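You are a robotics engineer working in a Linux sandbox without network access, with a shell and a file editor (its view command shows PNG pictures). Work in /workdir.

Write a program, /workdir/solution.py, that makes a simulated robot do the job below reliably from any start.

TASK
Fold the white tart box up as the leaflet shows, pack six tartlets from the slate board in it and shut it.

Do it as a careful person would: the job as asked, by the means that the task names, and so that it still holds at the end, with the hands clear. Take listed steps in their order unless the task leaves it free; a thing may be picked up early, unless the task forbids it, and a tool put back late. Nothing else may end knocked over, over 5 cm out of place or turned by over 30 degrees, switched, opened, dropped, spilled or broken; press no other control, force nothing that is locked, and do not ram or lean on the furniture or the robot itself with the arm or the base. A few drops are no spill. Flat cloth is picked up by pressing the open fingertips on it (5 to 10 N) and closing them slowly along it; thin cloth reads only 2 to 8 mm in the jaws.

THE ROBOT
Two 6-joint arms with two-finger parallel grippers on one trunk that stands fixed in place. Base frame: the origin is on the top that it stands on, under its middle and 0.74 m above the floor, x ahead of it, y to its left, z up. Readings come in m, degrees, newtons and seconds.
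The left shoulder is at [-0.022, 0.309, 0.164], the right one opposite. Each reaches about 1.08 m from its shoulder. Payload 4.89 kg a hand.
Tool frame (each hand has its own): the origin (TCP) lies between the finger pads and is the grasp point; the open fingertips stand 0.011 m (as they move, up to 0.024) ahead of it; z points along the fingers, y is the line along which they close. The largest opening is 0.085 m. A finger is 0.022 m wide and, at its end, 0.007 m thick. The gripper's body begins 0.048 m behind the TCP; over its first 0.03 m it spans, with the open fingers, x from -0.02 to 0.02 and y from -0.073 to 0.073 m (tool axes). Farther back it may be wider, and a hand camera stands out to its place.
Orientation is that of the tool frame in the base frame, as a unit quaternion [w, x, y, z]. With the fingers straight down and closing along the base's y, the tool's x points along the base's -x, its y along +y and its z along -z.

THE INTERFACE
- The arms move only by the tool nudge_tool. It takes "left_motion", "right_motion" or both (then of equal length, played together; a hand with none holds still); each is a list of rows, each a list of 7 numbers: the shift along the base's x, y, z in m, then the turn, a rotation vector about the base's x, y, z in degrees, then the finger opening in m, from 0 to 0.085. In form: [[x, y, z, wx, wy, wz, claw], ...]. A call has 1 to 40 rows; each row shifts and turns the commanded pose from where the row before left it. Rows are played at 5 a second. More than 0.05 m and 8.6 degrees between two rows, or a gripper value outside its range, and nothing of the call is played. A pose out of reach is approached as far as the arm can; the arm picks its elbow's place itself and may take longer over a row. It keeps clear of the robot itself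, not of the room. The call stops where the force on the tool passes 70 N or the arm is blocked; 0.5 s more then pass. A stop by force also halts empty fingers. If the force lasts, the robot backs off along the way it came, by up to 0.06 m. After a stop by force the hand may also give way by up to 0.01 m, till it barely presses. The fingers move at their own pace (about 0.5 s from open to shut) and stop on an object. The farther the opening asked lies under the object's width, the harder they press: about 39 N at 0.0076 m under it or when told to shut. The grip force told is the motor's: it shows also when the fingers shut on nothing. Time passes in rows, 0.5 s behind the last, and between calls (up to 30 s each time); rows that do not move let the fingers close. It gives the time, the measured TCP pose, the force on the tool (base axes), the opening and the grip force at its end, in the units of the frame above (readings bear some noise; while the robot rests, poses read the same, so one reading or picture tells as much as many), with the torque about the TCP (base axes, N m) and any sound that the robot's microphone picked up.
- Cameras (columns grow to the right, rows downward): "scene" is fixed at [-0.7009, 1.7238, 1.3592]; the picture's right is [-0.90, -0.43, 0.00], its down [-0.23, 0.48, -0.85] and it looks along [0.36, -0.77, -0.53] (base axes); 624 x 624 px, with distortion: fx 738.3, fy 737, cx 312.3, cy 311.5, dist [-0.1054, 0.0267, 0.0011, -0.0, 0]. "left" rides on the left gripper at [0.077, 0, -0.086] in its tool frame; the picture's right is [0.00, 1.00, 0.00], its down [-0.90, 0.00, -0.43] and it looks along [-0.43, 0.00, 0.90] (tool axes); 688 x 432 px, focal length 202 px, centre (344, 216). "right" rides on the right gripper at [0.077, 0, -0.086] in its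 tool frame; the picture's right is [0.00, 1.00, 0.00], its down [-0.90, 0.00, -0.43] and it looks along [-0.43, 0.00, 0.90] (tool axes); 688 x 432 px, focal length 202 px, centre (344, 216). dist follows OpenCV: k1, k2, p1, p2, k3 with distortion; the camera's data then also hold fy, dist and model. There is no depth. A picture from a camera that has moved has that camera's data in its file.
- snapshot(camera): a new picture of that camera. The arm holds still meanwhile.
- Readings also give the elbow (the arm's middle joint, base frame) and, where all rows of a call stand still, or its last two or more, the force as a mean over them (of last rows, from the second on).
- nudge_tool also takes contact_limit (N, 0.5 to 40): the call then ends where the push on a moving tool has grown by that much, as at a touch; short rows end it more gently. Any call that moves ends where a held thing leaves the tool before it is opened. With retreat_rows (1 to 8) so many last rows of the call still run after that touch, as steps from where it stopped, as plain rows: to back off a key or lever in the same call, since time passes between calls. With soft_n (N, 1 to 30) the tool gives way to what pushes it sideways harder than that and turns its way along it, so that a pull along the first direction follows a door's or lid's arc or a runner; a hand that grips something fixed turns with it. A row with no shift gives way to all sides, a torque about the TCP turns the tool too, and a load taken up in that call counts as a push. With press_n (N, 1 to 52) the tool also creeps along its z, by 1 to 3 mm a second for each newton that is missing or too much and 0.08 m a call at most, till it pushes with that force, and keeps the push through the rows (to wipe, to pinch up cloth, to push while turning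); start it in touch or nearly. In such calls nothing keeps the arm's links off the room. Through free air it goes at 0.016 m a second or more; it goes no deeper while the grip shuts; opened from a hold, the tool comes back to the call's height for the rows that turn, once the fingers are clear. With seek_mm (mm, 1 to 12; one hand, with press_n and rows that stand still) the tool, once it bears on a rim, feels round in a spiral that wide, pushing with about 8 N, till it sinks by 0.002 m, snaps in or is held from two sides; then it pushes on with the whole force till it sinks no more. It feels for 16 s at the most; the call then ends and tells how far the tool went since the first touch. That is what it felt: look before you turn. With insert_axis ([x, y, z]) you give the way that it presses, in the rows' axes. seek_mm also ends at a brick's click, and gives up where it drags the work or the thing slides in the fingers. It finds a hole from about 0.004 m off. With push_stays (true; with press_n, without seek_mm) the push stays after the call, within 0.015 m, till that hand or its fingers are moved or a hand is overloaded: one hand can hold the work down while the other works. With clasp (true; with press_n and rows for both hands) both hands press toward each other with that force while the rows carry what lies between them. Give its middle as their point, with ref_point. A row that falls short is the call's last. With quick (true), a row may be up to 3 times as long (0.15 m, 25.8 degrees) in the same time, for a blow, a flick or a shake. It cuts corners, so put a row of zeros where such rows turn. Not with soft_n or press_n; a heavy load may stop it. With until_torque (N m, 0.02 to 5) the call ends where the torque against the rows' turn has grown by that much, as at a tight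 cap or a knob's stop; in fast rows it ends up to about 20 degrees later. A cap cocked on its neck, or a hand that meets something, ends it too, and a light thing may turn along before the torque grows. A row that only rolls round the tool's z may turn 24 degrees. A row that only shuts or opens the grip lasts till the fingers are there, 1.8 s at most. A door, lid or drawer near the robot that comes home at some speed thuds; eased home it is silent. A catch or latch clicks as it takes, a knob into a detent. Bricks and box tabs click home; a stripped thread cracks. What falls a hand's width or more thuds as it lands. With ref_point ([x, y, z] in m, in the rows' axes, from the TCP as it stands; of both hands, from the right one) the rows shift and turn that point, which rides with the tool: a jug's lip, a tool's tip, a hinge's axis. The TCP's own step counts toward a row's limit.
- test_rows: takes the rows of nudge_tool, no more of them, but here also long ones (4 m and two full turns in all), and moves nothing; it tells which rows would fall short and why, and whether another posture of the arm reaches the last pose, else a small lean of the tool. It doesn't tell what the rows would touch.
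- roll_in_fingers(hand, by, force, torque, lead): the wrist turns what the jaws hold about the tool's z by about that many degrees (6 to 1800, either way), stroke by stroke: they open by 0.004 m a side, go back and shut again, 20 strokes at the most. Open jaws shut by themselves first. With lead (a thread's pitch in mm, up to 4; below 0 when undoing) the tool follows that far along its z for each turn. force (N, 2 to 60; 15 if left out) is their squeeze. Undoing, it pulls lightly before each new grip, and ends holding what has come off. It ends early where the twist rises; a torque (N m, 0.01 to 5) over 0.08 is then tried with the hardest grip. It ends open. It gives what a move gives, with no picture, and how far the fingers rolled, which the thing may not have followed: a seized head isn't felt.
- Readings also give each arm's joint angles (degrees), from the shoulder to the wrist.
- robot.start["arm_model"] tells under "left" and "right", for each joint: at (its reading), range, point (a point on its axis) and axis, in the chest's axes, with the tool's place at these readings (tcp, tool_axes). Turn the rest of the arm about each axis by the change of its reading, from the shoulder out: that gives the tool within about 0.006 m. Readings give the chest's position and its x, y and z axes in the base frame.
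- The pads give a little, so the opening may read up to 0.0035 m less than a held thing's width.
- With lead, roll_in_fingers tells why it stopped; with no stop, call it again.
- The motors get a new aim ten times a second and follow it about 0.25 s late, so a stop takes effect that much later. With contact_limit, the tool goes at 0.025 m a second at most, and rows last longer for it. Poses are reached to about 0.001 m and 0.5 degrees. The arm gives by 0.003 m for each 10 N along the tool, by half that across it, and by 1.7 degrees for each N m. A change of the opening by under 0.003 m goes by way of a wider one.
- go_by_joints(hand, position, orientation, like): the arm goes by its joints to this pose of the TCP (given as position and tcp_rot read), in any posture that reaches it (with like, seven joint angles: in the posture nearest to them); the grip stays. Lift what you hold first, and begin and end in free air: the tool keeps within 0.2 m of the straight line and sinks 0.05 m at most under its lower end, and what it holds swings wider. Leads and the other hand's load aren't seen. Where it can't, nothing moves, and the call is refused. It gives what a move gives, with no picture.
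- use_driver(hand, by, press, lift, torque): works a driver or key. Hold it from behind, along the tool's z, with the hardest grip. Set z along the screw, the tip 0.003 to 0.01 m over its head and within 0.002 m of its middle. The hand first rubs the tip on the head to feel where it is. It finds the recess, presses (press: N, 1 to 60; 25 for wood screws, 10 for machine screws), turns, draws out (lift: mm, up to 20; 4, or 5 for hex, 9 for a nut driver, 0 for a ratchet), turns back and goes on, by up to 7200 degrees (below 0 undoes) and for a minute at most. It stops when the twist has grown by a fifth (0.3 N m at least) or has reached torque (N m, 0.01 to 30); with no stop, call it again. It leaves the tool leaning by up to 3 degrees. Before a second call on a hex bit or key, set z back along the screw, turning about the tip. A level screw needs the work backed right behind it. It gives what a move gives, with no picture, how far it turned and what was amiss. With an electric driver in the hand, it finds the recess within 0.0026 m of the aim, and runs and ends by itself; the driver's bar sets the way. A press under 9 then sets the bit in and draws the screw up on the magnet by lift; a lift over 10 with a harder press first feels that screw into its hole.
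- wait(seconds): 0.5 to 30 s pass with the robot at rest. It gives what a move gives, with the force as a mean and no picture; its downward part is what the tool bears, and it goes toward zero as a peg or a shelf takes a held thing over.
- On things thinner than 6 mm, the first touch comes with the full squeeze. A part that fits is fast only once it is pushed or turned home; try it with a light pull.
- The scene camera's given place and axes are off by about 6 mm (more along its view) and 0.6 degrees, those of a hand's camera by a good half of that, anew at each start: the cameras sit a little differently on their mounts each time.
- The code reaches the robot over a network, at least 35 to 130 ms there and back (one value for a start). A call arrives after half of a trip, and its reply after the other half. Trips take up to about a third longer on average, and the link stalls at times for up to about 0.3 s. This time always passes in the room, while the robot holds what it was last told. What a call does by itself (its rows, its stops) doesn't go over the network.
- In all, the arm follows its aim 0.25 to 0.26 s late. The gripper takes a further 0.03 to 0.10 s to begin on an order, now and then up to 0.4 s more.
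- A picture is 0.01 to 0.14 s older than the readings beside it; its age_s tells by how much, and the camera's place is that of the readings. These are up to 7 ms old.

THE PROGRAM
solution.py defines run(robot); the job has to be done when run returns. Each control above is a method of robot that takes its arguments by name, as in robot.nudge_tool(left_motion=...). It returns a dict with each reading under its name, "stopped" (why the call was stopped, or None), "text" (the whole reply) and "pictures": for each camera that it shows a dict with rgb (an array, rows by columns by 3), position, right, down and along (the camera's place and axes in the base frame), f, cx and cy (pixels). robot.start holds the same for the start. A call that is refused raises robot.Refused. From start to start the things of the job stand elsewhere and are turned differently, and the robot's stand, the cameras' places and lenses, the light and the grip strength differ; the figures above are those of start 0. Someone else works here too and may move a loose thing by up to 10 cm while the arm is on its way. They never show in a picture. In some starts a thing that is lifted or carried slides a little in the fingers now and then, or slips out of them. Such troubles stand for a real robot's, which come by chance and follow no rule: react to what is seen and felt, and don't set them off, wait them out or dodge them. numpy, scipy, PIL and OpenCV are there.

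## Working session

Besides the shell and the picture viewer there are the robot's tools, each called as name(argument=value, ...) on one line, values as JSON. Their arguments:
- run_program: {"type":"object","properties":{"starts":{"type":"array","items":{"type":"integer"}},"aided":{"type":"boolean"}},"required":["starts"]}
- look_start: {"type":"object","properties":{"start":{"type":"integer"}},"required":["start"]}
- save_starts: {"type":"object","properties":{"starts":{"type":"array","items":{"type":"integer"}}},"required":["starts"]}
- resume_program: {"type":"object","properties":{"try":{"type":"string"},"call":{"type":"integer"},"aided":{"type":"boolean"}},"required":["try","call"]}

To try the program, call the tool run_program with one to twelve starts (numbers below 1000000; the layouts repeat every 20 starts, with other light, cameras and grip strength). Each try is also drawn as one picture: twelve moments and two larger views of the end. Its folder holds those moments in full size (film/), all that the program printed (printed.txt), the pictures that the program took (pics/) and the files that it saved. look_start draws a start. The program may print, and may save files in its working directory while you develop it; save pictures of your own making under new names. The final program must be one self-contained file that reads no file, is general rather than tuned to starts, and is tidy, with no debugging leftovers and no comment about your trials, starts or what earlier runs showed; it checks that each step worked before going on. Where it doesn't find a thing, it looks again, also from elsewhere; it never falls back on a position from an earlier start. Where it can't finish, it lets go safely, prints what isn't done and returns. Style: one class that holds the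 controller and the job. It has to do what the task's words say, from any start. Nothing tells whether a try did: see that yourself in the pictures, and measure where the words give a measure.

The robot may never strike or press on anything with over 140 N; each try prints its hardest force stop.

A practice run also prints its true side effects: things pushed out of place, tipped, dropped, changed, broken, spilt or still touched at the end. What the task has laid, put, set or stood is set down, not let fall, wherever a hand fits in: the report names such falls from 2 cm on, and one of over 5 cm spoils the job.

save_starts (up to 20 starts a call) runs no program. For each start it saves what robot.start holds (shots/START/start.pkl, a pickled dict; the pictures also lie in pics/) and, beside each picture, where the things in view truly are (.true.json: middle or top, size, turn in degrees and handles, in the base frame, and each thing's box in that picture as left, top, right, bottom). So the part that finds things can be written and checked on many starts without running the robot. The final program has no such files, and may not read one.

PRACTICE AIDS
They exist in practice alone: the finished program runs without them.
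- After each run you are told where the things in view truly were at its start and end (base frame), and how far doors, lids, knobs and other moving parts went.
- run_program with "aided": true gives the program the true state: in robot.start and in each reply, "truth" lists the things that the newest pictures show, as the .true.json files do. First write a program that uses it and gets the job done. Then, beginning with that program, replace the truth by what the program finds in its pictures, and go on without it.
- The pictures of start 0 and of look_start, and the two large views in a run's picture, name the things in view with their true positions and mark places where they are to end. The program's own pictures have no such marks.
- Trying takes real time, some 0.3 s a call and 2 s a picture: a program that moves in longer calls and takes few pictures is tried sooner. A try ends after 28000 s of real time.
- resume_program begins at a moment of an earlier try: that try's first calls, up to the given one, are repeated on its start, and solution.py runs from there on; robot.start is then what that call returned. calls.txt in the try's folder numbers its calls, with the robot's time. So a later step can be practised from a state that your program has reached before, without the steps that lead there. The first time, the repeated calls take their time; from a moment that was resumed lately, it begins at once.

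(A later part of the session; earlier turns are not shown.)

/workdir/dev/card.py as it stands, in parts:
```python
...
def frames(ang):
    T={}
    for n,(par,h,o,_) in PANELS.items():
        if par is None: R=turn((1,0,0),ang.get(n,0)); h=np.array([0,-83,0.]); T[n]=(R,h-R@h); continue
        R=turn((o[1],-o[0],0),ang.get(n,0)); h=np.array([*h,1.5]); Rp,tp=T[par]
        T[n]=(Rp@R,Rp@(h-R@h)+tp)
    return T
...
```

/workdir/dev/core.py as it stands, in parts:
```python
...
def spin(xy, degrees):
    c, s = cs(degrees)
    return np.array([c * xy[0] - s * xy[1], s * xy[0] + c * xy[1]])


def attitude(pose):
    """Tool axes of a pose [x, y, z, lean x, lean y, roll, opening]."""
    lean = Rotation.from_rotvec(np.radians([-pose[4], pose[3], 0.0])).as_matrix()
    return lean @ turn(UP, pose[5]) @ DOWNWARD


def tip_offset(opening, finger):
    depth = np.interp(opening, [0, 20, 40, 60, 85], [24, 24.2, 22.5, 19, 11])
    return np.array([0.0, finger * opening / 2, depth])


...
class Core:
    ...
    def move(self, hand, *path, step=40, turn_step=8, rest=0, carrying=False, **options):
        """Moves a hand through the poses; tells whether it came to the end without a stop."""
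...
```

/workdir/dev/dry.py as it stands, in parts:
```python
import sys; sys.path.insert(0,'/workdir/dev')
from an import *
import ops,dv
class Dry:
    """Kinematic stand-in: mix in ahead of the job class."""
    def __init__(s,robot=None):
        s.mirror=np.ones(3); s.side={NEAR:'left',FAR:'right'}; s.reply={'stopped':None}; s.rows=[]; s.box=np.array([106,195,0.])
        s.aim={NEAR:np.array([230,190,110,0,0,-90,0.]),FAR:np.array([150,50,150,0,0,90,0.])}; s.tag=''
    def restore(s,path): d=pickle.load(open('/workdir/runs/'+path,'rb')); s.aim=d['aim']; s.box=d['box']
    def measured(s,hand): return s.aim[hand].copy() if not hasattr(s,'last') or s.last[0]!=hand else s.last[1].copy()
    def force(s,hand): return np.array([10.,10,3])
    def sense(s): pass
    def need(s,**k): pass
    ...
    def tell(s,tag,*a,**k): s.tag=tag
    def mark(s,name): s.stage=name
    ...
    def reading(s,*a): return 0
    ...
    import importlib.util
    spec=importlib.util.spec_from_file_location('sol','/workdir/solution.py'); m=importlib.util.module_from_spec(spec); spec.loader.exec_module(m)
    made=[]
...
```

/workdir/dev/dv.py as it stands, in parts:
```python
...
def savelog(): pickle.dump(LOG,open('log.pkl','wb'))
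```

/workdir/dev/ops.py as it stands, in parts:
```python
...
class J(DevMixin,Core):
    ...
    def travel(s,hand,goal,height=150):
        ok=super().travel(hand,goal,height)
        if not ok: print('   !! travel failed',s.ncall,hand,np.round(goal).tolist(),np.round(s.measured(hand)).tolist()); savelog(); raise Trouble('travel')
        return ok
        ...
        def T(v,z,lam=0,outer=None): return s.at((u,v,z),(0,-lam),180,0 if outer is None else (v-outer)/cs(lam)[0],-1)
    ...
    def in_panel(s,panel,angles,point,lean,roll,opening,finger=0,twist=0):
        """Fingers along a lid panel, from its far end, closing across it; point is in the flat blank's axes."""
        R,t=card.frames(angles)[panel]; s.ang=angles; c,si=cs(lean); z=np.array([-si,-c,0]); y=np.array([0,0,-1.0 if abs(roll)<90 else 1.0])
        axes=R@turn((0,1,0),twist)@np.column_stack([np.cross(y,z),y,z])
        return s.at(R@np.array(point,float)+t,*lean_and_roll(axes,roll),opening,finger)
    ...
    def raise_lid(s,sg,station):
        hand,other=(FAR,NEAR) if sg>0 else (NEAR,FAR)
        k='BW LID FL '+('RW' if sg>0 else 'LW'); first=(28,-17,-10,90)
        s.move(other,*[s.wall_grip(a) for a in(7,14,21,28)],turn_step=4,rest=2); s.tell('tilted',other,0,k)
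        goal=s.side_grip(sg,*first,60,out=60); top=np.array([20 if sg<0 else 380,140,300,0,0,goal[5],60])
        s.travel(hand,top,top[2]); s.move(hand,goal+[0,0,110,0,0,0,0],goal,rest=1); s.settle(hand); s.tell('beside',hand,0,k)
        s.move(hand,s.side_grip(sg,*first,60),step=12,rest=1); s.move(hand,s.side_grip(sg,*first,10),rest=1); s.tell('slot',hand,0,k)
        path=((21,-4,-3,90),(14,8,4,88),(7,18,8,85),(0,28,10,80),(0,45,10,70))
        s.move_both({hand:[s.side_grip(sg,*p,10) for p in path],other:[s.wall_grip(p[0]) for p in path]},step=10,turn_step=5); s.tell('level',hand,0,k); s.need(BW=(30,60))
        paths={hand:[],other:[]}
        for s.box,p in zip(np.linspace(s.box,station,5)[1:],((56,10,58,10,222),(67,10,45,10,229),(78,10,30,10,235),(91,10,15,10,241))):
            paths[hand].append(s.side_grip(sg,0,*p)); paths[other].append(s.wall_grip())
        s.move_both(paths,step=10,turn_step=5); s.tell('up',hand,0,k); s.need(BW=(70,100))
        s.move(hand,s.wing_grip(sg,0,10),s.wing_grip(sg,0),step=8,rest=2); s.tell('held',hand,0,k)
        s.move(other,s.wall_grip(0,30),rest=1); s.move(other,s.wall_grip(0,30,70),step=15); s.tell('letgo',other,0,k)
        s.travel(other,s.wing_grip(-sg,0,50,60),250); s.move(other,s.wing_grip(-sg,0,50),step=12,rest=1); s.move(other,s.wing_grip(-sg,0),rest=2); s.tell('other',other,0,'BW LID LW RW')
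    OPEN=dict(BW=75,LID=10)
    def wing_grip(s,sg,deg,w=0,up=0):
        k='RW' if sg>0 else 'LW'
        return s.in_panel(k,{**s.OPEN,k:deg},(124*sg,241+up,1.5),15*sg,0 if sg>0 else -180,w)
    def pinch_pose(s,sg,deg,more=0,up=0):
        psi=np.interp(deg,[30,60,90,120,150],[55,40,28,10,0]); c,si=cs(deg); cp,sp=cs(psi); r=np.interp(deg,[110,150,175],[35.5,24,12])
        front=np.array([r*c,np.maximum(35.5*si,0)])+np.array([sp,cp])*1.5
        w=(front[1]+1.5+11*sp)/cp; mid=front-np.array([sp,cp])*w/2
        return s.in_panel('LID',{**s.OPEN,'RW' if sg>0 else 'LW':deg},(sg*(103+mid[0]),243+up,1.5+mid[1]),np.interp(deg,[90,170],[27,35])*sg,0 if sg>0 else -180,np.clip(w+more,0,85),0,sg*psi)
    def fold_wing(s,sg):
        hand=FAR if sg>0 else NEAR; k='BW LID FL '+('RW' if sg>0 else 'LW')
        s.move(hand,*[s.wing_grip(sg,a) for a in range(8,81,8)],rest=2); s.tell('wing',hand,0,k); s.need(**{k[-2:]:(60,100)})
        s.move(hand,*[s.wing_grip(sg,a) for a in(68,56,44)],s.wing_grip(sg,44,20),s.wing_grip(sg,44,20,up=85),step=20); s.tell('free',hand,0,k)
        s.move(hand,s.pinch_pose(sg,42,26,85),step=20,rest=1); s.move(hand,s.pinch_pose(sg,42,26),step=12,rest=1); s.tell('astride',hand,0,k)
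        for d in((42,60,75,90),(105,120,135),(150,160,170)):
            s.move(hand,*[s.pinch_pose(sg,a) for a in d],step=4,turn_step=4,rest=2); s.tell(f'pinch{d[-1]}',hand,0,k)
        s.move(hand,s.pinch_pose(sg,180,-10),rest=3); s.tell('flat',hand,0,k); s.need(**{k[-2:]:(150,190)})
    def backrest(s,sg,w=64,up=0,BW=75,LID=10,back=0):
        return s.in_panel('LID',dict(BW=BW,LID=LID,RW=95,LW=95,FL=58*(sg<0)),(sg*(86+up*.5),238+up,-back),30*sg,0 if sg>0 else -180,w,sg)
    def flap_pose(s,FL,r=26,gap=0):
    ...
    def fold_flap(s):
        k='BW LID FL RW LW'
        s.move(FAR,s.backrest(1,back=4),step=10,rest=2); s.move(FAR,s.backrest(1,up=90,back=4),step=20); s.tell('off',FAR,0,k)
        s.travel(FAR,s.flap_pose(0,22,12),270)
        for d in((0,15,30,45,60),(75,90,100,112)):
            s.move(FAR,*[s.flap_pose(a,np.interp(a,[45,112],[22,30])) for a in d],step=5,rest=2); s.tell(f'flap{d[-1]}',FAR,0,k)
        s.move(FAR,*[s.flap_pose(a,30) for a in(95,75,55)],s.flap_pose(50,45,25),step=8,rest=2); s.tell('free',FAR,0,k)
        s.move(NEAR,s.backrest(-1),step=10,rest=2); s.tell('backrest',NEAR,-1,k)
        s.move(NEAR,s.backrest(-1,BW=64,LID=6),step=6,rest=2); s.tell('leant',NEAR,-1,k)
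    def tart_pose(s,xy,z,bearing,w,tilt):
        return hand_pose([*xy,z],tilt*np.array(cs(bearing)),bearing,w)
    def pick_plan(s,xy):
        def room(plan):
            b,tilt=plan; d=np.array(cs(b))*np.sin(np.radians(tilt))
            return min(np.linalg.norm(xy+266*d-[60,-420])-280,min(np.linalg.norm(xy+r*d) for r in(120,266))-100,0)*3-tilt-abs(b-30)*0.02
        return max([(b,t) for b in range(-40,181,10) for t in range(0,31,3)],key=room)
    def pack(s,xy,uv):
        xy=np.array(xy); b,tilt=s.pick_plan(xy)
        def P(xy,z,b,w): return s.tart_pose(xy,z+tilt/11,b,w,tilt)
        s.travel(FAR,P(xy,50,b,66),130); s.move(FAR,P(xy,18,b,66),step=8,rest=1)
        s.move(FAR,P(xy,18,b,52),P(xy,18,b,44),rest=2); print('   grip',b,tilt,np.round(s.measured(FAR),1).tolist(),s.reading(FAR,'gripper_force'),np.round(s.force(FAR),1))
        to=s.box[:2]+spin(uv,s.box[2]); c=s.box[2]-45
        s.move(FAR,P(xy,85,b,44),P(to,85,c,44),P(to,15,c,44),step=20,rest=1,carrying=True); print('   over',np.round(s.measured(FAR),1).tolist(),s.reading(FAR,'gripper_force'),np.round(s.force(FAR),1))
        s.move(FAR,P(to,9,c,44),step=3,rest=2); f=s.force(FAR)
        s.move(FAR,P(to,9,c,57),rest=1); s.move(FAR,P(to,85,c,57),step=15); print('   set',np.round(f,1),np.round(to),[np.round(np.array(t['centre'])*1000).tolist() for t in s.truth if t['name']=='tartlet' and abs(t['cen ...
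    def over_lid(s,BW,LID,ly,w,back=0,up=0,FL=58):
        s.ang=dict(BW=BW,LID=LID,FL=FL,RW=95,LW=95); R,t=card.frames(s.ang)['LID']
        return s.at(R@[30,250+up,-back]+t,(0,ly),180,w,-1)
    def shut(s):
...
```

```bash
cd /workdir; python - <<'E'
import re
s=open('dev/ops.py').read()
a=s.index("    def pack(s,xy,uv):"); b=s.index("    def over_lid")
new='''    PLACES=(((-60,30),150,-8),((-60,-26),45,4),((0,30),45,0),((60,30),30,-8),((0,-26),45,0),((60,-26),45,0))
    def pack(s,xy,place,spot):
        xy=np.array(xy); b,tilt=s.pick_plan(xy); uv,c,lean=place
        def P(xy,z,b,tilt,w): return s.tart_pose(xy,z+abs(tilt)/9,b,w,tilt)
        def grip(xy,b,tilt):
            s.move(FAR,P(xy,18,b,tilt,52),P(xy,18,b,tilt,45),rest=2); print('   grip',b,tilt,np.round(s.measured(FAR),1).tolist(),s.reading(FAR,'gripper_force'),np.round(s.force(FAR),1))
        s.travel(FAR,P(xy,50,b,tilt,66),130); s.move(FAR,P(xy,18,b,tilt,66),step=8,rest=1); grip(xy,b,tilt)
        if tilt-lean>9:
            b2,t2=s.pick_plan(np.array(spot))
            s.move(FAR,P(xy,50,b,tilt,45),P(spot,50,b2,tilt,45),P(spot,24,b2,tilt,45),step=20,carrying=True); s.move(FAR,P(spot,17,b2,tilt,45),step=3,rest=1); print('   spot',np.round(s.force(FAR),1))
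            s.move(FAR,P(spot,17,b2,tilt,60),P(spot,18,b2,t2,60),turn_step=6); xy,b,tilt=spot,b2,t2; grip(xy,b,tilt)
        to=s.box[:2]+spin(uv,s.box[2]); c+=s.box[2]; gate=s.box[:2]+spin((20,-110),s.box[2])
        s.move(FAR,P(xy,80,b,tilt,45),P(gate,80,c,lean,45),P(to,75,c,lean,45),P(to,16,c,lean,45),step=25,rest=1,carrying=True); print('   over',np.round(s.measured(FAR),1).tolist(),s.reading(FAR,'gripper_force'),np.round(s.force(FAR),1))
        s.move(FAR,P(to,9,c,lean,45),step=3,rest=2); f=s.force(FAR)
        s.move(FAR,P(to,9,c,lean,56),rest=1); s.move(FAR,P(to,70,c,lean,56),P(gate,90,c,lean,56),step=20); print('   set',np.round(f,1),np.round(to),[np.round(np.array(t['centre'])*1000).tolist() for t in s.truth if t['name']=='tartlet' and abs(t['centre'][1]*1000*s.mirror[1]-to[1])+abs(t['centre'][0]*1000-to[0])<30])
'''
s=s[:a]+new+s[b:]
s=s.replace("""    def backrest(s,sg,w=64,up=0,BW=75,LID=10,back=0):
        return s.in_panel('LID',dict(BW=BW,LID=LID,RW=95,LW=95,FL=58*(sg<0)),(sg*(86+up*.5),238+up,-back),30*sg,0 if sg>0 else -180,w,sg)""",
"""    def backrest(s,sg,w=64,up=0,BW=75,LID=10,back=0):
        return s.in_panel('LID',dict(BW=BW,LID=LID,RW=95,LW=95,FL=58*(sg<0)),(sg*(86+up*.5),238+up,-back),(30 if sg>0 else 40)*sg,0 if sg>0 else -180,w,sg)""")
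s=s.replace("BW=64,LID=6","BW=62,LID=6").replace("P(64,6,","P(62,6,").replace("64,6)","62,6)")
open('dev/ops.py','w').write(s)
open('solution.py','w').write('''import sys; sys.path.insert(0,'/workdir/dev')
from ops import *
def run(robot):
    s=J(robot); s.restore('039_start13/state_Q.pkl'); s.sense(); s.tell('start',FAR,0); s.need(FW=(85,95),WT=(85,95))
    s.raise_lid(-1,(160,46,0)); s.mark('lid')
    s.fold_wing(-1); s.mark('lw'); s.fold_wing(1); s.mark('rw'); s.fold_flap(); s.mark('flap'); s.sense()
    for xy,pl in zip([(216,-138),(140,-152),(231,-216),(63,-167),(155,-231),(78,-246)],s.PLACES): s.pack(xy,pl,(216,-138))
    s.mark('packed'); s.sense(); s.shut(); savelog()
''')
E
python dev/dry.py 4 1
```

```text
:raise_lid far leaf -6 [206, -67, 35, 10, -28, 181, 0]
:raise_lid near mast -7 [30, 100, 182, -15, -11, -181, 10]
card lid:fold_wing FL knuckle 2.0 near BW75 LID10 LW135
card lw:fold_wing FL knuckle 2.0 far BW75 LID10 RW135
card rw:fold_flap LID knuckle 0.2 near BW75 LID10 RW95 LW95 FL58
card flap:pack LID knuckle 0.2 other BW62 LID6 RW95 LW95 FL58
card packed:shut LID knuckle 0.2 other BW62 LID6 FL58 RW95 LW95
card packed:shut FL knuckle -6.0 other BW62 LID6 RW95 LW95 FL58
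119 calls
```

```bash
cd /workdir; sed -i 's/(78,10,30,10,235),(91,10,15,10,241))/(75,10,30,10,235),(82,10,15,10,241))/' dev/ops.py; python dev/dry.py 4 1 | head -3
```

```text
:raise_lid far leaf -6 [206, -67, 35, 10, -28, 181, 0]
card lid:fold_wing FL knuckle 2.0 near BW75 LID10 LW135
card lw:fold_wing FL knuckle 2.0 far BW75 LID10 RW135
```

resume_program(try="039_start13", call=223, aided=true)

```text
start 13: the program crashed; ended at 519 s after 27 calls; force stops 0; side effects: tart box lid is still touched; tart box right dust is still touched; tart box left dust is still touched; picture: runs/044_start13/film.png
truly, at the start (base frame, m): white tart box middle [0.066, 0.167, 0.002], turned -11.0 degrees; tartlet middle [0.216, -0.138, 0.021], turned 109.0 degrees; white tart box inside top [0.066, 0.169, 0.003], turned -11.0 degrees; tartlet middle [0.231, -0.216, 0.021], turned 156.0 degrees; tartlet middle [0.155, -0.231, 0.021], turned 62.0 degrees; tartlet middle [0.078, -0.246, 0.021], turned -32.0 degrees; tartlet middle [0.063, -0.167, 0.021], turned -79.0 degrees; tartlet middle [0.14, -0.152, 0.021], turned 15.0 degrees; tart box leaflet middle [0.451, 0.106, 0.133], turned -95.0 degrees; white tart box right front ear middle [0.171, 0.037, 0.002], turned to -0.0 degrees (shut 90.0, open 0.0); white tart box right side middle [0.192, 0.142, 0.002], turned to 0.0 degrees (shut 90.0, open 0.0); slate board middle [0.147, -0.192, 0.006], turned -79.0 degrees; white tart box right back ear middle [0.213, 0.243, 0.002], turned to 0.0 degrees (shut 90.0, open 0.0); white tart box wall top middle [0.04, 0.04, 0.002], turned to -0.0 degrees (shut 90.0, open 0.0); white tart box inner wall middle [0.035, 0.015, 0.002], turned to 0.0 degrees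 (shut 90.0, open 0.0); white tart box front wall middle [0.045, 0.065, 0.002], turned to -0.0 degrees (shut 90.0, open 0.0)
truly, at the end (base frame, m): white tart box middle [0.16, 0.044, 0.004], turned 0.0 degrees; tartlet middle [0.216, -0.138, 0.021], turned 109.0 degrees; white tart box inside top [0.16, 0.045, 0.005], turned 0.0 degrees; tartlet middle [0.231, -0.216, 0.021], turned 156.0 degrees; tartlet middle [0.155, -0.231, 0.021], turned 62.0 degrees; tartlet middle [0.078, -0.246, 0.021], turned -32.0 degrees; tartlet middle [0.063, -0.167, 0.021], turned -79.0 degrees; tartlet middle [0.14, -0.152, 0.021], turned 15.0 degrees; white tart box right lid wing middle [0.279, 0.145, 0.128], turned to -0.3 degrees (shut 90.0, open 0.0); white tart box left lid wing middle [0.041, 0.145, 0.128], turned to 3.4 degrees (shut 90.0, open 0.0); white tart box lid flap middle [0.16, 0.155, 0.219], turned to -1.1 degrees (shut 90.0, open 0.0); white tart box lid middle [0.16, 0.145, 0.125], turned to 10.0 degrees (shut 90.0, open 0.0); white tart box left back ear middle [0.079, 0.122, 0.028], turned to 88.2 degrees (shut 90.0, open 0.0); white tart box right back ear middle [0.241, 0.122, 0.029], turned to 88.2 degrees (shut 90.0, open 0.0); white tart box back wall middle [0.16, 0.131, 0.028], turned to 72.7 degrees (shut 90.0, open 0.0); tart box leaflet middle [0.451, 0.106, 0.133], turned -95.0 degrees
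truly, parts that move: white tart box right front ear turns from 90 (shut) to 0 (open) degrees: -0 at the start, -0 to 90 on the way, 89.6 at the end; white tart box right side turns from 90 (shut) to 0 (open) degrees: 0 at the start, 0 to 89.3 on the way, 89.2 at the end; white tart box right back ear turns from 90 (shut) to 0 (open) degrees: 0 at the start, 0 to 88.8 on the way, 88.2 at the end; white tart box wall top turns from 90 (shut) to 0 (open) degrees: -0 at the start, -0 to 90.4 on the way, 88.7 at the end; white tart box inner wall turns from 90 (shut) to 0 (open) degrees: 0 at the start, 0 to 90.4 on the way, 90.3 at the end; white tart box front wall turns from 90 (shut) to 0 (open) degrees: -0 at the start, -0 to 90.5 on the way, 89.3 at the end; white tart box lid turns from 90 (shut) to 0 (open) degrees: 0.2 at the start, -9.9 to 11 on the way, 10 at the end; white tart box right lid wing turns from 90 (shut) to 0 (open) degrees: 0.1 at the start, -0.8 to 0.1 on the way, -0.3 at the end
[158.7, 29.9, -0.6] 
1:tilted [44.0, -85.7, 14.0] F[0.1, 0.0, -0.1] w9.8 BW=-17 LID=-10 FL=-1 [158.9, 19.3, -0.1] tilt26
6:beside [-172.4, 193.2, 88.9] F[1.4, -0.1, -0.2] w60.6 BW=-8 LW=-1 [158.8, 19.2, -0.7] tilt27
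8:slot [-112.0, 195.2, 89.4] F[-1.3, -0.0, 1.3] w9.8 LID=-6 FL=-1 LW=-1 [159.8, 23.1, -2.1] tilt26
9:level [-114.0, 164.4, 106.5] F[-0.2, 1.4, -0.3] w9.8 LID=11 FL=-1 LW=0 [157.8, 30.8, 0.1] tilt2
10:up [-124.8, 84.3, 162.3] F[-0.6, 0.3, 0.0] w9.8 BW=80 LID=8 FL=-1 LW=2 [159.4, 45.4, 0.3] tilt1
11:held [-124.5, 104.5, 160.2] F[0.4, -0.0, 0.1] w3.1 LID=9 FL=-1 LW=-0 [159.1, 45.4, 0.2] tilt1
13:letgo [43.7, -78.3, 83.9] F[0.1, -0.6, 0.2] w30.4 BW=73 LID=9 FL=-1 LW=-0 [159.4, 45.6, 0.3] tilt1
19:other [124.1, 102.3, 158.3] F[-0.3, -0.3, 0.3] w3.3 BW=73 LID=10 LW=0 RW=-0 [159.0, 44.9, -0.6] tilt2
== lid at call 19
20:wing [-106.3, 83.0, 162.0] F[4.0, -1.4, 0.0] w3.3 BW=73 LID=10 FL=-1 LW=80 [158.7, 45.4, -0.8] tilt2
21:free [-119.8, 96.5, 246.1] F[-0.7, -0.1, 0.1] w19.9 BW=73 LID=10 FL=-1 LW=39 [159.3, 45.1, -0.6] tilt2
23:astride [-111.3, 95.5, 162.6] F[-0.6, -0.1, 1.0] w78.3 BW=73 LID=10 FL=-1 LW=39 [159.2, 44.6, -0.8] tilt2
24:pinch90 [-93.0, 88.1, 162.9] F[-0.1, -0.2, 0.3] w49.5 BW=73 LID=10 FL=-1 LW=39 [159.9, 44.1, -0.4] tilt2
25:pinch135 [-82.8, 91.7, 162.0] F[0.0, 0.1, -0.0] w29.9 BW=73 LID=10 FL=-1 LW=39 [160.7, 43.1, -0.0] tilt2
26:pinch170 [-89.8, 100.8, 161.7] F[1.9, -0.1, 0.5] w10.2 BW=73 LID=10 FL=-1 LW=23 [159.6, 43.9, -0.4] tilt2
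27:flat [-90.7, 103.6, 160.8] F[3.0, -0.1, 0.8] w3.3 BW=73 LID=10 FL=-1 LW=3 [159.7, 43.6, -0.2] tilt1
Traceback (most recent call last):
  File "solution.py", line 6, in run
    s.fold_wing(-1); s.mark('lw'); s.fold_wing(1); s.mark('rw'); s.fold_flap(); s.mark('flap'); s.sense()
    ~~~~~~~~~~~^^^^
  File "/workdir/dev/ops.py", line 150, in fold_wing
    s.move(hand,s.pinch_pose(sg,180,-10),rest=3); s.tell('flat',hand,0,k); s.need(**{k[-2:]:(150,190)})
                                                                           ~~~~~~^^^^^^^^^^^^^^^^^^^^^^
  File "/workdir/dev/dv.py", line 48, in need
    if k in P and not a<=P[k]['now']<=b: savelog(); raise Trouble(f'{k} {P[k]["now"]}')
                                                    ^^^^^^^^^^^^^^^^^^^^^^^^^^^^^^^^^^^
core.Trouble: LW 3.4
```

```bash
cd /workdir; cat > /tmp/t3.py <<'E'
import sys; sys.path.insert(0,'/workdir/dev')
from dry import *
from ops import J
class D(Dry,J): pass
s=D(); s.box=np.zeros(3)
R,t=card.frames(s.OPEN)['LID']
for deg,more in((42,26),(42,0),(60,0),(90,0),(120,0),(150,0),(170,0)):
    p=s.pinch_pose(-1,deg,more); A=attitude(p)
    o=[np.round(R.T@(p[:3]+A@tip_offset(p[6],f)-t)).tolist() for f in(1,-1)]
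    print(deg,np.round(p[6]),o,np.round(R.T@A[:,2],2),np.round(R.T@A[:,1],2),'wing tip',np.round([-103-35.5*cs(deg)[0],1.5+35.5*cs(deg)[1]]))
E
python /tmp/t3.py; ls runs/044_start13/film
```

```text
42 79.0 [[-140.0, 243.0, 35.0], [-81.0, 243.0, -17.0]] [ 0.3  -0.89  0.34] [-0.75  0.    0.66] wing tip [-129.   25.]
42 53.0 [[-131.0, 243.0, 26.0], [-91.0, 243.0, -8.0]] [ 0.3  -0.89  0.34] [-0.75  0.    0.66] wing tip [-129.   25.]
60 53.0 [[-122.0, 243.0, 33.0], [-88.0, 243.0, -7.0]] [ 0.35 -0.89  0.29] [-0.64 -0.    0.77] wing tip [-121.   32.]
90 49.0 [[-104.0, 243.0, 38.0], [-81.0, 243.0, -5.0]] [ 0.4  -0.89  0.21] [-0.47  0.    0.88] wing tip [-103.   37.]
120 36.0 [[-87.0, 243.0, 34.0], [-81.0, 243.0, -2.0]] [ 0.49 -0.87  0.09] [-0.17  0.    0.98] wing tip [-85.  32.]
150 21.0 [[-82.0, 243.0, 21.0], [-82.0, 243.0, 0.0]] [ 0.54 -0.84  0.  ] [-0. -0.  1.] wing tip [-72.  19.]
170 9.0 [[-89.0, 243.0, 9.0], [-89.0, 243.0, -0.0]] [ 0.57 -0.82  0.  ] [-0.  0.  1.] wing tip [-68.   8.]
00_445s.png
01_445s.png
02_472s.png
03_472s.png
04_472s.png
05_472s.png
06_499s.png
07_499s.png
08_499s.png
09_499s.png
10_519s.png
11_519s.png
```

View /workdir/runs/044_start13/film.png

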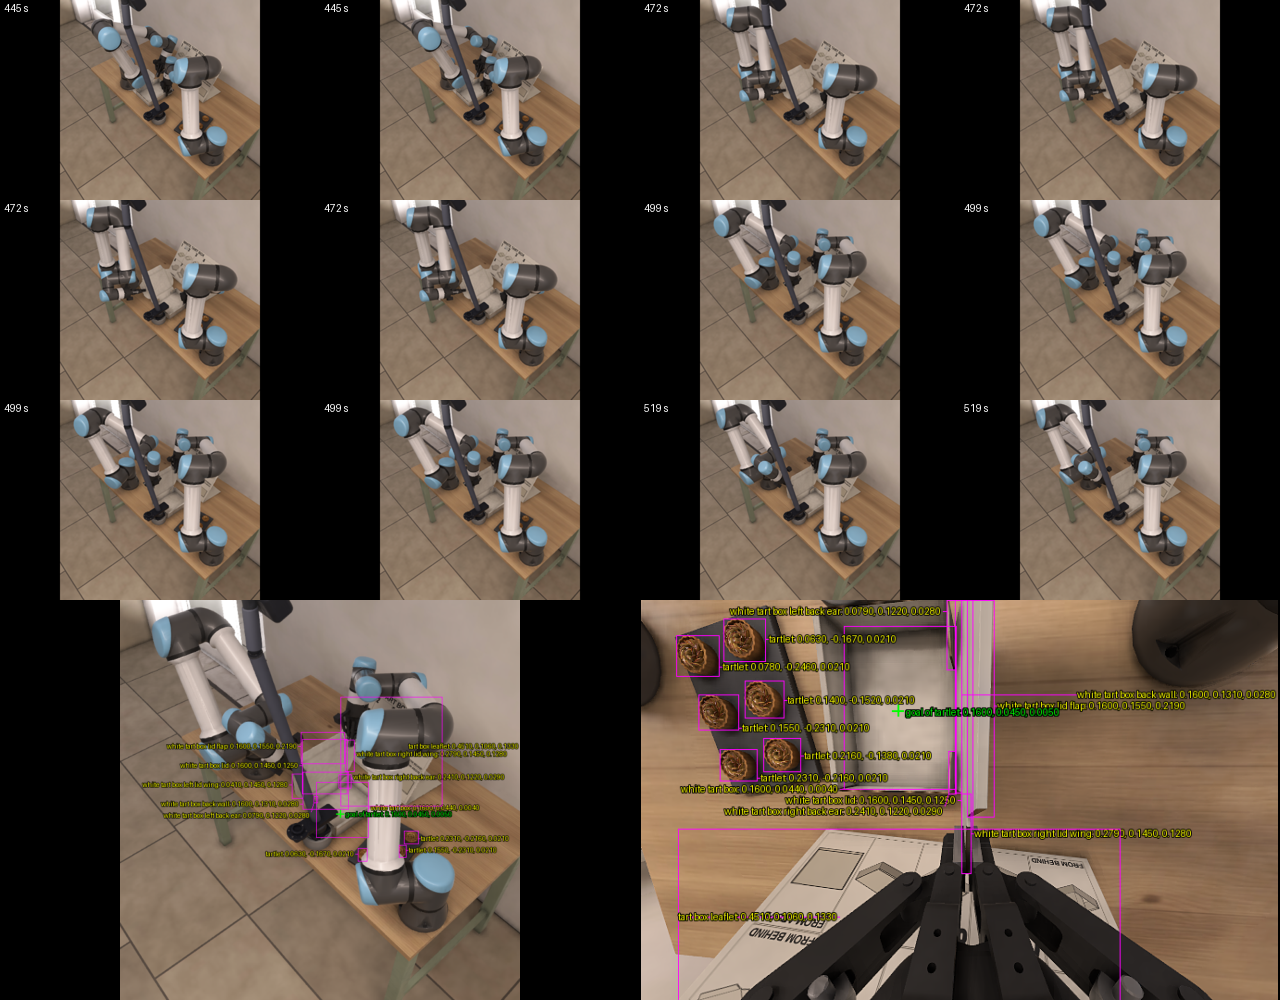

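```bash
cd /workdir; python - <<'E'
s=open('dev/ops.py').read()
a=s.index("    def pinch_pose"); b=s.index("    def backrest")
new='''    def pinch_pose(s,sg,deg,more=0,up=0):
        psi=np.interp(deg,[20,60,90,120,150],[65,45,28,10,0]); c,si=cs(deg); cp,sp=cs(psi); lam=np.interp(deg,[90,170],[27,35])
        corner=29*np.array([c,si])+1.5*np.array([si,-c])
        w=(corner[1]+1.5+np.interp(deg,[20,70,90],[9,4,0]))/cp; mid=corner+9.5*np.array([cp,-sp])-np.array([sp,cp])*w/2
        return s.in_panel('LID',{**s.OPEN,'RW' if sg>0 else 'LW':deg},(sg*(103+mid[0]),241+up,1.5+mid[1]),lam*sg,0 if sg>0 else -180,np.clip(w+more,0,85),0,sg*psi)
    def fold_wing(s,sg):
        hand=FAR if sg>0 else NEAR; k='BW LID FL '+('RW' if sg>0 else 'LW')
        s.move(hand,*[s.wing_grip(sg,a) for a in range(8,81,8)],rest=2); s.tell('wing',hand,0,k); s.need(**{k[-2:]:(60,100)})
        s.move(hand,*[s.wing_grip(sg,a) for a in(68,56,42)],s.wing_grip(sg,42,20),s.wing_grip(sg,42,20,up=70),step=20); s.tell('free',hand,0,k)
        s.move(hand,s.pinch_pose(sg,20,0,70),step=20,rest=1); s.move(hand,s.pinch_pose(sg,20),step=12,rest=1); s.tell('astride',hand,0,k)
        for d in((40,50,60,75,90),(105,120,135),(150,160,170)):
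            s.move(hand,*[s.pinch_pose(sg,a) for a in d],step=4,turn_step=4,rest=2); s.tell(f'pinch{d[-1]}',hand,0,k)
        s.move(hand,s.pinch_pose(sg,180,-10),rest=3); s.tell('flat',hand,0,k); s.need(**{k[-2:]:(150,190)})
'''
s=s[:a]+new+s[b:]
open('dev/ops.py','w').write(s)
E
sed -i 's/((42,26),(42,0)/((20,0),(42,0)/' /tmp/t3.py; python /tmp/t3.py; python dev/dry.py 4 1 | head -8
```

```text
20 45.0 [[-135.0, 241.0, 1.0], [-94.0, 241.0, -18.0]] [ 0.19 -0.89  0.41] [-0.91 -0.    0.42] wing tip [-136.   14.]
42 45.0 [[-131.0, 241.0, 12.0], [-95.0, 241.0, -14.0]] [ 0.27 -0.89  0.37] [-0.81  0.    0.59] wing tip [-129.   25.]
60 44.0 [[-126.0, 241.0, 19.0], [-95.0, 241.0, -12.0]] [ 0.32 -0.89  0.32] [-0.71  0.    0.71] wing tip [-121.   32.]
90 35.0 [[-113.0, 241.0, 26.0], [-97.0, 241.0, -4.0]] [ 0.4  -0.89  0.21] [-0.47  0.    0.88] wing tip [-103.   37.]
120 28.0 [[-99.0, 241.0, 26.0], [-94.0, 241.0, -2.0]] [ 0.49 -0.87  0.09] [-0.17  0.    0.98] wing tip [-85.  32.]
150 17.0 [[-88.0, 241.0, 17.0], [-88.0, 241.0, -0.0]] [ 0.54 -0.84  0.  ] [-0. -0.  1.] wing tip [-72.  19.]
170 8.0 [[-84.0, 241.0, 8.0], [-84.0, 241.0, -0.0]] [ 0.57 -0.82  0.  ] [-0.  0.  1.] wing tip [-68.   8.]
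:raise_lid far leaf -6 [206, -67, 35, 10, -28, 181, 0]
lid:fold_wing near lim -8 [41, 173, 247, -12, 27, -239, 44]
card lid:fold_wing LID knuckle -0.6 near BW75 LID10 LW180
card lw:fold_wing LID knuckle -0.6 other BW75 LID10 RW80
card rw:fold_flap LID knuckle -0.6 other BW75 LID10 RW95 LW95 FL0
card flap:pack LID knuckle 0.2 other BW62 LID6 RW95 LW95 FL58
card packed:shut LID knuckle 0.2 other BW62 LID6 FL58 RW95 LW95
card packed:shut FL knuckle -6.0 other BW62 LID6 RW95 LW95 FL58
```

```bash
cd /workdir; sed -i 's/\[20,60,90,120,150\],\[65,45,28,10,0\]/[20,60,90,120,150],[50,45,28,10,0]/' dev/ops.py; python dev/dry.py 4 1 | head -3
```

```text
:raise_lid far leaf -6 [206, -67, 35, 10, -28, 181, 0]
card lid:fold_wing LID knuckle -0.6 near BW75 LID10 LW180
card lw:fold_wing LID knuckle -0.6 other BW75 LID10 RW80
```

resume_program(try="039_start13", call=223, aided=true)

```text
start 13: the program crashed; ended at 519 s after 27 calls; force stops 0; side effects: tart box right dust is still touched; picture: runs/045_start13/film.png
truly, at the start (base frame, m): white tart box middle [0.066, 0.167, 0.002], turned -11.0 degrees; tartlet middle [0.216, -0.138, 0.021], turned 109.0 degrees; white tart box inside top [0.066, 0.169, 0.003], turned -11.0 degrees; tartlet middle [0.231, -0.216, 0.021], turned 156.0 degrees; tartlet middle [0.155, -0.231, 0.021], turned 62.0 degrees; tartlet middle [0.078, -0.246, 0.021], turned -32.0 degrees; tartlet middle [0.063, -0.167, 0.021], turned -79.0 degrees; tartlet middle [0.14, -0.152, 0.021], turned 15.0 degrees; tart box leaflet middle [0.451, 0.106, 0.133], turned -95.0 degrees; white tart box right front ear middle [0.171, 0.037, 0.002], turned to -0.0 degrees (shut 90.0, open 0.0); white tart box right side middle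 [0.192, 0.142, 0.002], turned to 0.0 degrees (shut 90.0, open 0.0); slate board middle [0.147, -0.192, 0.006], turned -79.0 degrees; white tart box right back ear middle [0.213, 0.243, 0.002], turned to 0.0 degrees (shut 90.0, open 0.0); white tart box wall top middle [0.04, 0.04, 0.002], turned to -0.0 degrees (shut 90.0, open 0.0); white tart box inner wall middle [0.035, 0.015, 0.002], turned to 0.0 degrees (shut 90.0, open 0.0); white tart box front wall middle [0.045, 0.065, 0.002], turned to -0.0 degrees (shut 90.0, open 0.0)
truly, at the end (base frame, m): white tart box middle [0.172, 0.033, 0.004], turned 6.0 degrees; tartlet middle [0.216, -0.138, 0.021], turned 109.0 degrees; white tart box inside top [0.172, 0.035, 0.006], turned 6.0 degrees; tartlet middle [0.231, -0.216, 0.021], turned 156.0 degrees; tartlet middle [0.155, -0.231, 0.021], turned 62.0 degrees; tartlet middle [0.078, -0.246, 0.021], turned -32.0 degrees; tartlet middle [0.063, -0.167, 0.021], turned -79.0 degrees; tartlet middle [0.14, -0.152, 0.021], turned 15.0 degrees; white tart box right lid wing middle [0.281, 0.145, 0.128], turned to 5.9 degrees (shut 90.0, open 0.0); white tart box left lid wing middle [0.048, 0.111, 0.131], turned to 38.8 degrees (shut 90.0, open 0.0); white tart box lid flap middle [0.162, 0.144, 0.22], turned to -1.1 degrees (shut 90.0, open 0.0); white tart box lid middle [0.162, 0.134, 0.126], turned to 9.5 degrees (shut 90.0, open 0.0); white tart box left back ear middle [0.083, 0.102, 0.03], turned to 88.2 degrees (shut 90.0, open 0.0); white tart box right back ear middle [0.244, 0.12, 0.028], turned to 88.2 degrees (shut 90.0, open 0.0); white tart box back wall middle [0.162, 0.12, 0.028], turned to 73.4 degrees (shut 90.0, open 0.0); tart box leaflet middle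 [0.451, 0.106, 0.133], turned -95.0 degrees
truly, parts that move: white tart box right front ear turns from 90 (shut) to 0 (open) degrees: -0 at the start, -0 to 90 on the way, 89.6 at the end; white tart box right side turns from 90 (shut) to 0 (open) degrees: 0 at the start, 0 to 89.3 on the way, 89.2 at the end; white tart box right back ear turns from 90 (shut) to 0 (open) degrees: 0 at the start, 0 to 88.8 on the way, 88.2 at the end; white tart box wall top turns from 90 (shut) to 0 (open) degrees: -0 at the start, -0 to 90.4 on the way, 88.7 at the end; white tart box inner wall turns from 90 (shut) to 0 (open) degrees: 0 at the start, 0 to 90.4 on the way, 90.4 at the end; white tart box front wall turns from 90 (shut) to 0 (open) degrees: -0 at the start, -0 to 90.5 on the way, 89.3 at the end; white tart box lid turns from 90 (shut) to 0 (open) degrees: 0.2 at the start, -10 to 10.8 on the way, 9.5 at the end; white tart box right lid wing turns from 90 (shut) to 0 (open) degrees: 0.1 at the start, -0.8 to 8.9 on the way, 5.9 at the end
8.7, 29.9, -0.6] 
1:tilted [44.0, -85.6, 13.8] F[0.1, -0.1, -0.1] w9.8 BW=-17 LID=-10 FL=-1 [158.6, 19.6, -0.3] tilt26
6:beside [-173.0, 193.7, 89.0] F[-0.4, 0.3, 0.1] w60.6 LID=-3 LW=-1 [158.3, 21.9, -0.2] tilt27
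8:slot [-112.4, 195.1, 89.8] F[-0.1, -0.0, 1.2] w10.0 LID=-6 FL=-1 LW=-1 [158.8, 23.0, -1.4] tilt26
9:level [-114.1, 164.9, 106.7] F[0.2, 1.7, -0.7] w10.0 LID=11 FL=-1 LW=0 [157.8, 30.8, 0.1] tilt2
10:up [-124.2, 84.4, 162.3] F[0.4, 0.5, -0.6] w10.0 BW=80 LID=8 FL=-1 LW=2 [159.1, 44.7, 0.1] tilt1
11:held [-124.8, 103.7, 160.1] F[0.6, 0.3, -0.1] w2.8 LID=9 FL=-1 LW=-1 [159.3, 45.3, 0.4] tilt1
13:letgo [43.9, -79.0, 84.1] F[-0.6, 0.5, -0.1] w30.2 BW=74 LID=9 FL=-1 LW=-0 [159.9, 45.4, 0.1] tilt1
19:other [125.2, 102.3, 158.8] F[0.6, -0.1, 0.2] w2.9 BW=73 LID=10 LW=0 RW=-0 [158.9, 44.6, -0.4] tilt1
== lid at call 19
20:wing [-106.0, 82.4, 161.5] F[4.2, -2.1, -0.4] w3.3 BW=73 LID=10 FL=-1 LW=79 [158.7, 45.4, -0.8] tilt1
21:free [-119.9, 95.9, 230.3] F[0.5, 1.0, 0.2] w20.0 BW=73 LID=10 FL=-1 LW=39 [159.2, 44.6, -0.8] tilt1
23:astride [-126.9, 111.1, 160.2] F[-0.2, 0.0, 0.0] w28.8 BW=73 LID=10 FL=-1 LW=39 [159.2, 44.6, -0.8] tilt1
24:pinch90 [-107.0, 93.8, 161.4] F[-1.1, 0.4, -0.3] w34.7 BW=73 LID=10 FL=-1 LW=42 [171.9, 31.8, 6.8] tilt2
25:pinch135 [-95.5, 94.1, 161.1] F[-8.9, -0.8, -0.5] w23.8 BW=73 LID=9 FL=-1 LW=39 [180.1, 27.6, 9.4] tilt2
26:pinch170 [-85.3, 100.7, 160.1] F[0.0, -0.0, 0.2] w8.1 BW=73 LID=10 FL=-1 LW=39 [172.0, 33.0, 6.4] tilt1
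27:flat [-84.9, 102.5, 160.3] F[-0.3, -0.1, -0.1] w0.0 BW=73 LID=10 FL=-1 LW=39 [172.0, 33.0, 6.4] tilt1
Traceback (most recent call last):
  File "solution.py", line 6, in run
    s.fold_wing(-1); s.mark('lw'); s.fold_wing(1); s.mark('rw'); s.fold_flap(); s.mark('flap'); s.sense()
    ~~~~~~~~~~~^^^^
  File "/workdir/dev/ops.py", line 150, in fold_wing
    s.move(hand,s.pinch_pose(sg,180,-10),rest=3); s.tell('flat',hand,0,k); s.need(**{k[-2:]:(150,190)})
                                                                           ~~~~~~^^^^^^^^^^^^^^^^^^^^^^
  File "/workdir/dev/dv.py", line 48, in need
    if k in P and not a<=P[k]['now']<=b: savelog(); raise Trouble(f'{k} {P[k]["now"]}')
                                                    ^^^^^^^^^^^^^^^^^^^^^^^^^^^^^^^^^^^
core.Trouble: LW 38.8
```

```bash
cd /workdir; sed -n '10,200p' runs/045_start13/printed.txt | cut -c1-170 | head -90
```

```text
== lid at call 19
20:wing [-106.0, 82.4, 161.5] F[4.2, -2.1, -0.4] w3.3 BW=73 LID=10 FL=-1 LW=79 [158.7, 45.4, -0.8] tilt1
21:free [-119.9, 95.9, 230.3] F[0.5, 1.0, 0.2] w20.0 BW=73 LID=10 FL=-1 LW=39 [159.2, 44.6, -0.8] tilt1
23:astride [-126.9, 111.1, 160.2] F[-0.2, 0.0, 0.0] w28.8 BW=73 LID=10 FL=-1 LW=39 [159.2, 44.6, -0.8] tilt1
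24:pinch90 [-107.0, 93.8, 161.4] F[-1.1, 0.4, -0.3] w34.7 BW=73 LID=10 FL=-1 LW=42 [171.9, 31.8, 6.8] tilt2
25:pinch135 [-95.5, 94.1, 161.1] F[-8.9, -0.8, -0.5] w23.8 BW=73 LID=9 FL=-1 LW=39 [180.1, 27.6, 9.4] tilt2
26:pinch170 [-85.3, 100.7, 160.1] F[0.0, -0.0, 0.2] w8.1 BW=73 LID=10 FL=-1 LW=39 [172.0, 33.0, 6.4] tilt1
27:flat [-84.9, 102.5, 160.3] F[-0.3, -0.1, -0.1] w0.0 BW=73 LID=10 FL=-1 LW=39 [172.0, 33.0, 6.4] tilt1
Traceback (most recent call last):
  File "solution.py", line 6, in run
    s.fold_wing(-1); s.mark('lw'); s.fold_wing(1); s.mark('rw'); s.fold_flap(); s.mark('flap'); s.sense()
    ~~~~~~~~~~~^^^^
  File "/workdir/dev/ops.py", line 150, in fold_wing
    s.move(hand,s.pinch_pose(sg,180,-10),rest=3); s.tell('flat',hand,0,k); s.need(**{k[-2:]:(150,190)})
                                                                           ~~~~~~^^^^^^^^^^^^^^^^^^^^^^
  File "/workdir/dev/dv.py", line 48, in need
    if k in P and not a<=P[k]['now']<=b: savelog(); raise Trouble(f'{k} {P[k]["now"]}')
                                                    ^^^^^^^^^^^^^^^^^^^^^^^^^^^^^^^^^^^
core.Trouble: LW 38.8
```

```bash
cd /workdir; python - <<'E'
s=open('dev/ops.py').read()
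a=s.index("    def wing_grip"); b=s.index("    def backrest")
new='''    def wing_grip(s,sg,deg,w=0,up=0):
        k='RW' if sg>0 else 'LW'
        return s.in_panel(k,{**s.OPEN,k:deg},(126*sg,241+up,1.5),18*sg,0 if sg>0 else -180,w)
    def pinch_pose(s,sg,deg,more=0,up=0):
        psi=np.interp(deg,[60,75,90,120,150],[52,46,36,15,0]); cp,sp=cs(psi); lam=np.interp(deg,[90,170],[27,35])
        front=35.5*np.array(cs(deg))+1.5*np.array([sp,cp])+np.array([-cp,sp])*np.interp(deg,[100,150,180],[4,-10,-16])
        w=(front[1]+9.5*sp+1.5)/cp; mid=front-np.array([sp,cp])*w/2
        return s.in_panel('LID',{**s.OPEN,'RW' if sg>0 else 'LW':deg},(sg*(103+mid[0]),241+up,1.5+mid[1]),lam*sg,0 if sg>0 else -180,np.clip(w+more,0,85),0,sg*psi)
    def fold_wing(s,sg):
        hand=FAR if sg>0 else NEAR; k='BW LID FL '+('RW' if sg>0 else 'LW')
        s.move(hand,*[s.wing_grip(sg,a) for a in range(8,121,8)],rest=2); s.tell('wing',hand,0,k); s.need(**{k[-2:]:(100,130)})
        s.move(hand,*[s.wing_grip(sg,a) for a in(105,90,76,62)],s.wing_grip(sg,62,20),s.wing_grip(sg,62,20,up=80),step=20); s.tell('free',hand,0,k)
        s.move(hand,s.pinch_pose(sg,60,13,80),step=20,rest=1); s.move(hand,s.pinch_pose(sg,60,13),step=12,rest=1); s.tell('astride',hand,0,k)
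        for d in((60,68,75,82,90),(105,120,135),(150,160,170)):
            s.move(hand,*[s.pinch_pose(sg,a) for a in d],step=3,turn_step=3,rest=2); s.tell(f'pinch{d[-1]}',hand,0,k)
        s.move(hand,s.pinch_pose(sg,180,-10),rest=3); s.tell('flat',hand,0,k); s.need(**{k[-2:]:(150,190)})
'''
s=s[:a]+new+s[b:]
open('dev/ops.py','w').write(s)
E
python dev/dry.py 4 1 | head -8
```

```text
:raise_lid far leaf -6 [206, -67, 35, 10, -28, 181, 0]
card lid:fold_wing FL links 2.4 near BW75 LID10 LW120
lid:fold_wing near mast 3 [50, 122, 184, -4, -12, -104, 0]
lid:fold_wing near lim 3 [65, 148, 249, -17, 26, -231, 84]
card lid:fold_wing FL palm 0.2 near BW75 LID10 LW60
card lid:fold_wing FL knuckle 2.7 near BW75 LID10 LW135
card lid:fold_wing LID knuckle -0.6 near BW75 LID10 LW180
card lw:fold_wing FL links 2.4 far BW75 LID10 RW120
```

resume_program(try="039_start13", call=223, aided=true)

```text
start 13: the program crashed; ended at 525 s after 28 calls; force stops 0; side effects: tart box lid is still touched; tart box right dust is still touched; tart box left dust is still touched; tart box left side is still touched; picture: runs/046_start13/film.png
truly, at the start (base frame, m): white tart box middle [0.066, 0.167, 0.002], turned -11.0 degrees; tartlet middle [0.216, -0.138, 0.021], turned 109.0 degrees; white tart box inside top [0.066, 0.169, 0.003], turned -11.0 degrees; tartlet middle [0.231, -0.216, 0.021], turned 156.0 degrees; tartlet middle [0.155, -0.231, 0.021], turned 62.0 degrees; tartlet middle [0.078, -0.246, 0.021], turned -32.0 degrees; tartlet middle [0.063, -0.167, 0.021], turned -79.0 degrees; tartlet middle [0.14, -0.152, 0.021], turned 15.0 degrees; tart box leaflet middle [0.451, 0.106, 0.133], turned -95.0 degrees; white tart box right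 front ear middle [0.171, 0.037, 0.002], turned to -0.0 degrees (shut 90.0, open 0.0); white tart box right side middle [0.192, 0.142, 0.002], turned to 0.0 degrees (shut 90.0, open 0.0); slate board middle [0.147, -0.192, 0.006], turned -79.0 degrees; white tart box right back ear middle [0.213, 0.243, 0.002], turned to 0.0 degrees (shut 90.0, open 0.0); white tart box wall top middle [0.04, 0.04, 0.002], turned to -0.0 degrees (shut 90.0, open 0.0); white tart box inner wall middle [0.035, 0.015, 0.002], turned to 0.0 degrees (shut 90.0, open 0.0); white tart box front wall middle [0.045, 0.065, 0.002], turned to -0.0 degrees (shut 90.0, open 0.0)
truly, at the end (base frame, m): white tart box middle [0.159, 0.041, 0.007], turned -3.0 degrees; tartlet middle [0.216, -0.138, 0.021], turned 109.0 degrees; white tart box inside top [0.159, 0.043, 0.008], turned -3.0 degrees; tartlet middle [0.231, -0.216, 0.021], turned 156.0 degrees; tartlet middle [0.155, -0.231, 0.021], turned 62.0 degrees; tartlet middle [0.078, -0.246, 0.021], turned -32.0 degrees; tartlet middle [0.063, -0.167, 0.021], turned -79.0 degrees; tartlet middle [0.14, -0.152, 0.021], turned 15.0 degrees; white tart box left lid wing middle [0.063, 0.142, 0.127], turned to 102.8 degrees (shut 90.0, open 0.0); white tart box right lid wing middle [0.281, 0.147, 0.131], turned to -1.6 degrees (shut 90.0, open 0.0); white tart box lid flap middle [0.16, 0.164, 0.219], turned to 0.6 degrees (shut 90.0, open 0.0); white tart box lid middle [0.162, 0.153, 0.125], turned to 20.9 degrees (shut 90.0, open 0.0); white tart box left back ear middle [0.083, 0.124, 0.028], turned to 88.6 degrees (shut 90.0, open 0.0); white tart box right back ear middle [0.244, 0.115, 0.034], turned to 87.2 degrees (shut 90.0, open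 0.0); white tart box back wall middle [0.164, 0.133, 0.029], turned to 60.6 degrees (shut 90.0, open 0.0); white tart box left side middle [0.053, 0.047, 0.026], turned to 91.7 degrees (shut 90.0, open 0.0)
truly, parts that move: white tart box right front ear turns from 90 (shut) to 0 (open) degrees: -0 at the start, -0 to 90 on the way, 89.6 at the end; white tart box right side turns from 90 (shut) to 0 (open) degrees: 0 at the start, 0 to 89.3 on the way, 89.2 at the end; white tart box right back ear turns from 90 (shut) to 0 (open) degrees: 0 at the start, 0 to 88.8 on the way, 87.2 at the end; white tart box wall top turns from 90 (shut) to 0 (open) degrees: -0 at the start, -0 to 90.4 on the way, 88.7 at the end; white tart box inner wall turns from 90 (shut) to 0 (open) degrees: 0 at the start, 0 to 90.4 on the way, 90.3 at the end; white tart box front wall turns from 90 (shut) to 0 (open) degrees: -0 at the start, -0 to 90.5 on the way, 89.3 at the end; white tart box lid turns from 90 (shut) to 0 (open) degrees: 0.2 at the start, -10 to 20.9 on the way, 20.9 at the end; white tart box right lid wing turns from 90 (shut) to 0 (open) degrees: 0.1 at the start, -1.6 to 0.1 on the way, -1.6 at the end

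6:beside [-173.2, 194.1, 88.8] F[-0.4, 0.4, 0.1] w60.6 BW=-8 LW=-1 [158.4, 19.6, -0.3] tilt27
8:slot [-112.3, 194.8, 89.6] F[0.1, -0.5, 1.1] w9.6 LID=-6 FL=-1 LW=-1 [159.3, 23.5, -1.6] tilt26
9:level [-114.5, 164.3, 106.5] F[0.7, 2.0, -0.2] w10.0 LID=11 FL=-1 LW=0 [157.4, 30.7, 0.2] tilt2
10:up [-124.6, 84.0, 162.1] F[-0.3, 0.5, -0.7] w10.0 BW=80 LID=8 FL=-1 LW=2 [159.4, 45.1, 0.4] tilt1
11:held [-126.9, 103.7, 160.4] F[1.1, -0.1, 0.1] w3.0 LID=10 FL=-1 LW=-1 [158.8, 44.7, 0.8] tilt1
13:letgo [43.9, -79.0, 84.3] F[0.5, 0.0, 0.0] w30.3 LID=10 FL=-1 LW=-1 [159.3, 45.1, 0.6] tilt1
19:other [126.5, 102.3, 158.1] F[-1.4, 0.1, -0.2] w3.0 BW=73 LID=10 LW=0 RW=-0 [158.7, 44.6, -0.2] tilt2
== lid at call 19
20:wing [-90.6, 83.1, 162.2] F[8.3, -2.7, -1.4] w3.5 BW=73 LID=10 FL=-1 LW=119 [158.4, 45.6, -0.3] tilt2
21:free [-114.9, 90.4, 240.7] F[0.3, -0.2, 0.5] w20.0 BW=72 LID=10 FL=-1 LW=61 [159.2, 44.6, -0.8] tilt2
23:astride [-93.1, 92.0, 159.7] F[0.7, 0.6, -0.2] w84.8 BW=72 LID=10 FL=-1 LW=61 [159.2, 44.6, -0.8] tilt2
   !! 24 near stopped in row 14 (left hand): the held thing left the tool; the commanded pose is now the measured one
25:pinch90 [-84.9, 87.5, 160.6] F[-3.0, 1.5, 0.6] w59.8 BW=72 LID=10 FL=-1 LW=73 [159.6, 44.9, -1.0] tilt2
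26:pinch135 [-80.0, 90.8, 160.5] F[9.3, -2.9, -1.4] w39.7 BW=70 LID=12 FL=-1 LW=104 [158.2, 43.9, -1.6] tilt1
27:pinch170 [-81.0, 97.2, 159.7] F[10.2, -10.2, -2.9] w37.8 BW=64 LID=18 FL=1 LW=105 [159.0, 42.1, -2.7] tilt2
28:flat [-82.0, 100.0, 159.3] F[9.7, -12.7, -4.7] w37.7 BW=61 LID=21 FL=1 LW=103 [159.4, 41.2, -3.2] tilt2
Traceback (most recent call last):
  File "solution.py", line 6, in run
    s.fold_wing(-1); s.mark('lw'); s.fold_wing(1); s.mark('rw'); s.fold_flap(); s.mark('flap'); s.sense()
    ~~~~~~~~~~~^^^^
  File "/workdir/dev/ops.py", line 150, in fold_wing
    s.move(hand,s.pinch_pose(sg,180,-10),rest=3); s.tell('flat',hand,0,k); s.need(**{k[-2:]:(150,190)})
                                                                           ~~~~~~^^^^^^^^^^^^^^^^^^^^^^
  File "/workdir/dev/dv.py", line 48, in need
    if k in P and not a<=P[k]['now']<=b: savelog(); raise Trouble(f'{k} {P[k]["now"]}')
                                                    ^^^^^^^^^^^^^^^^^^^^^^^^^^^^^^^^^^^
core.Trouble: LW 102.8
```

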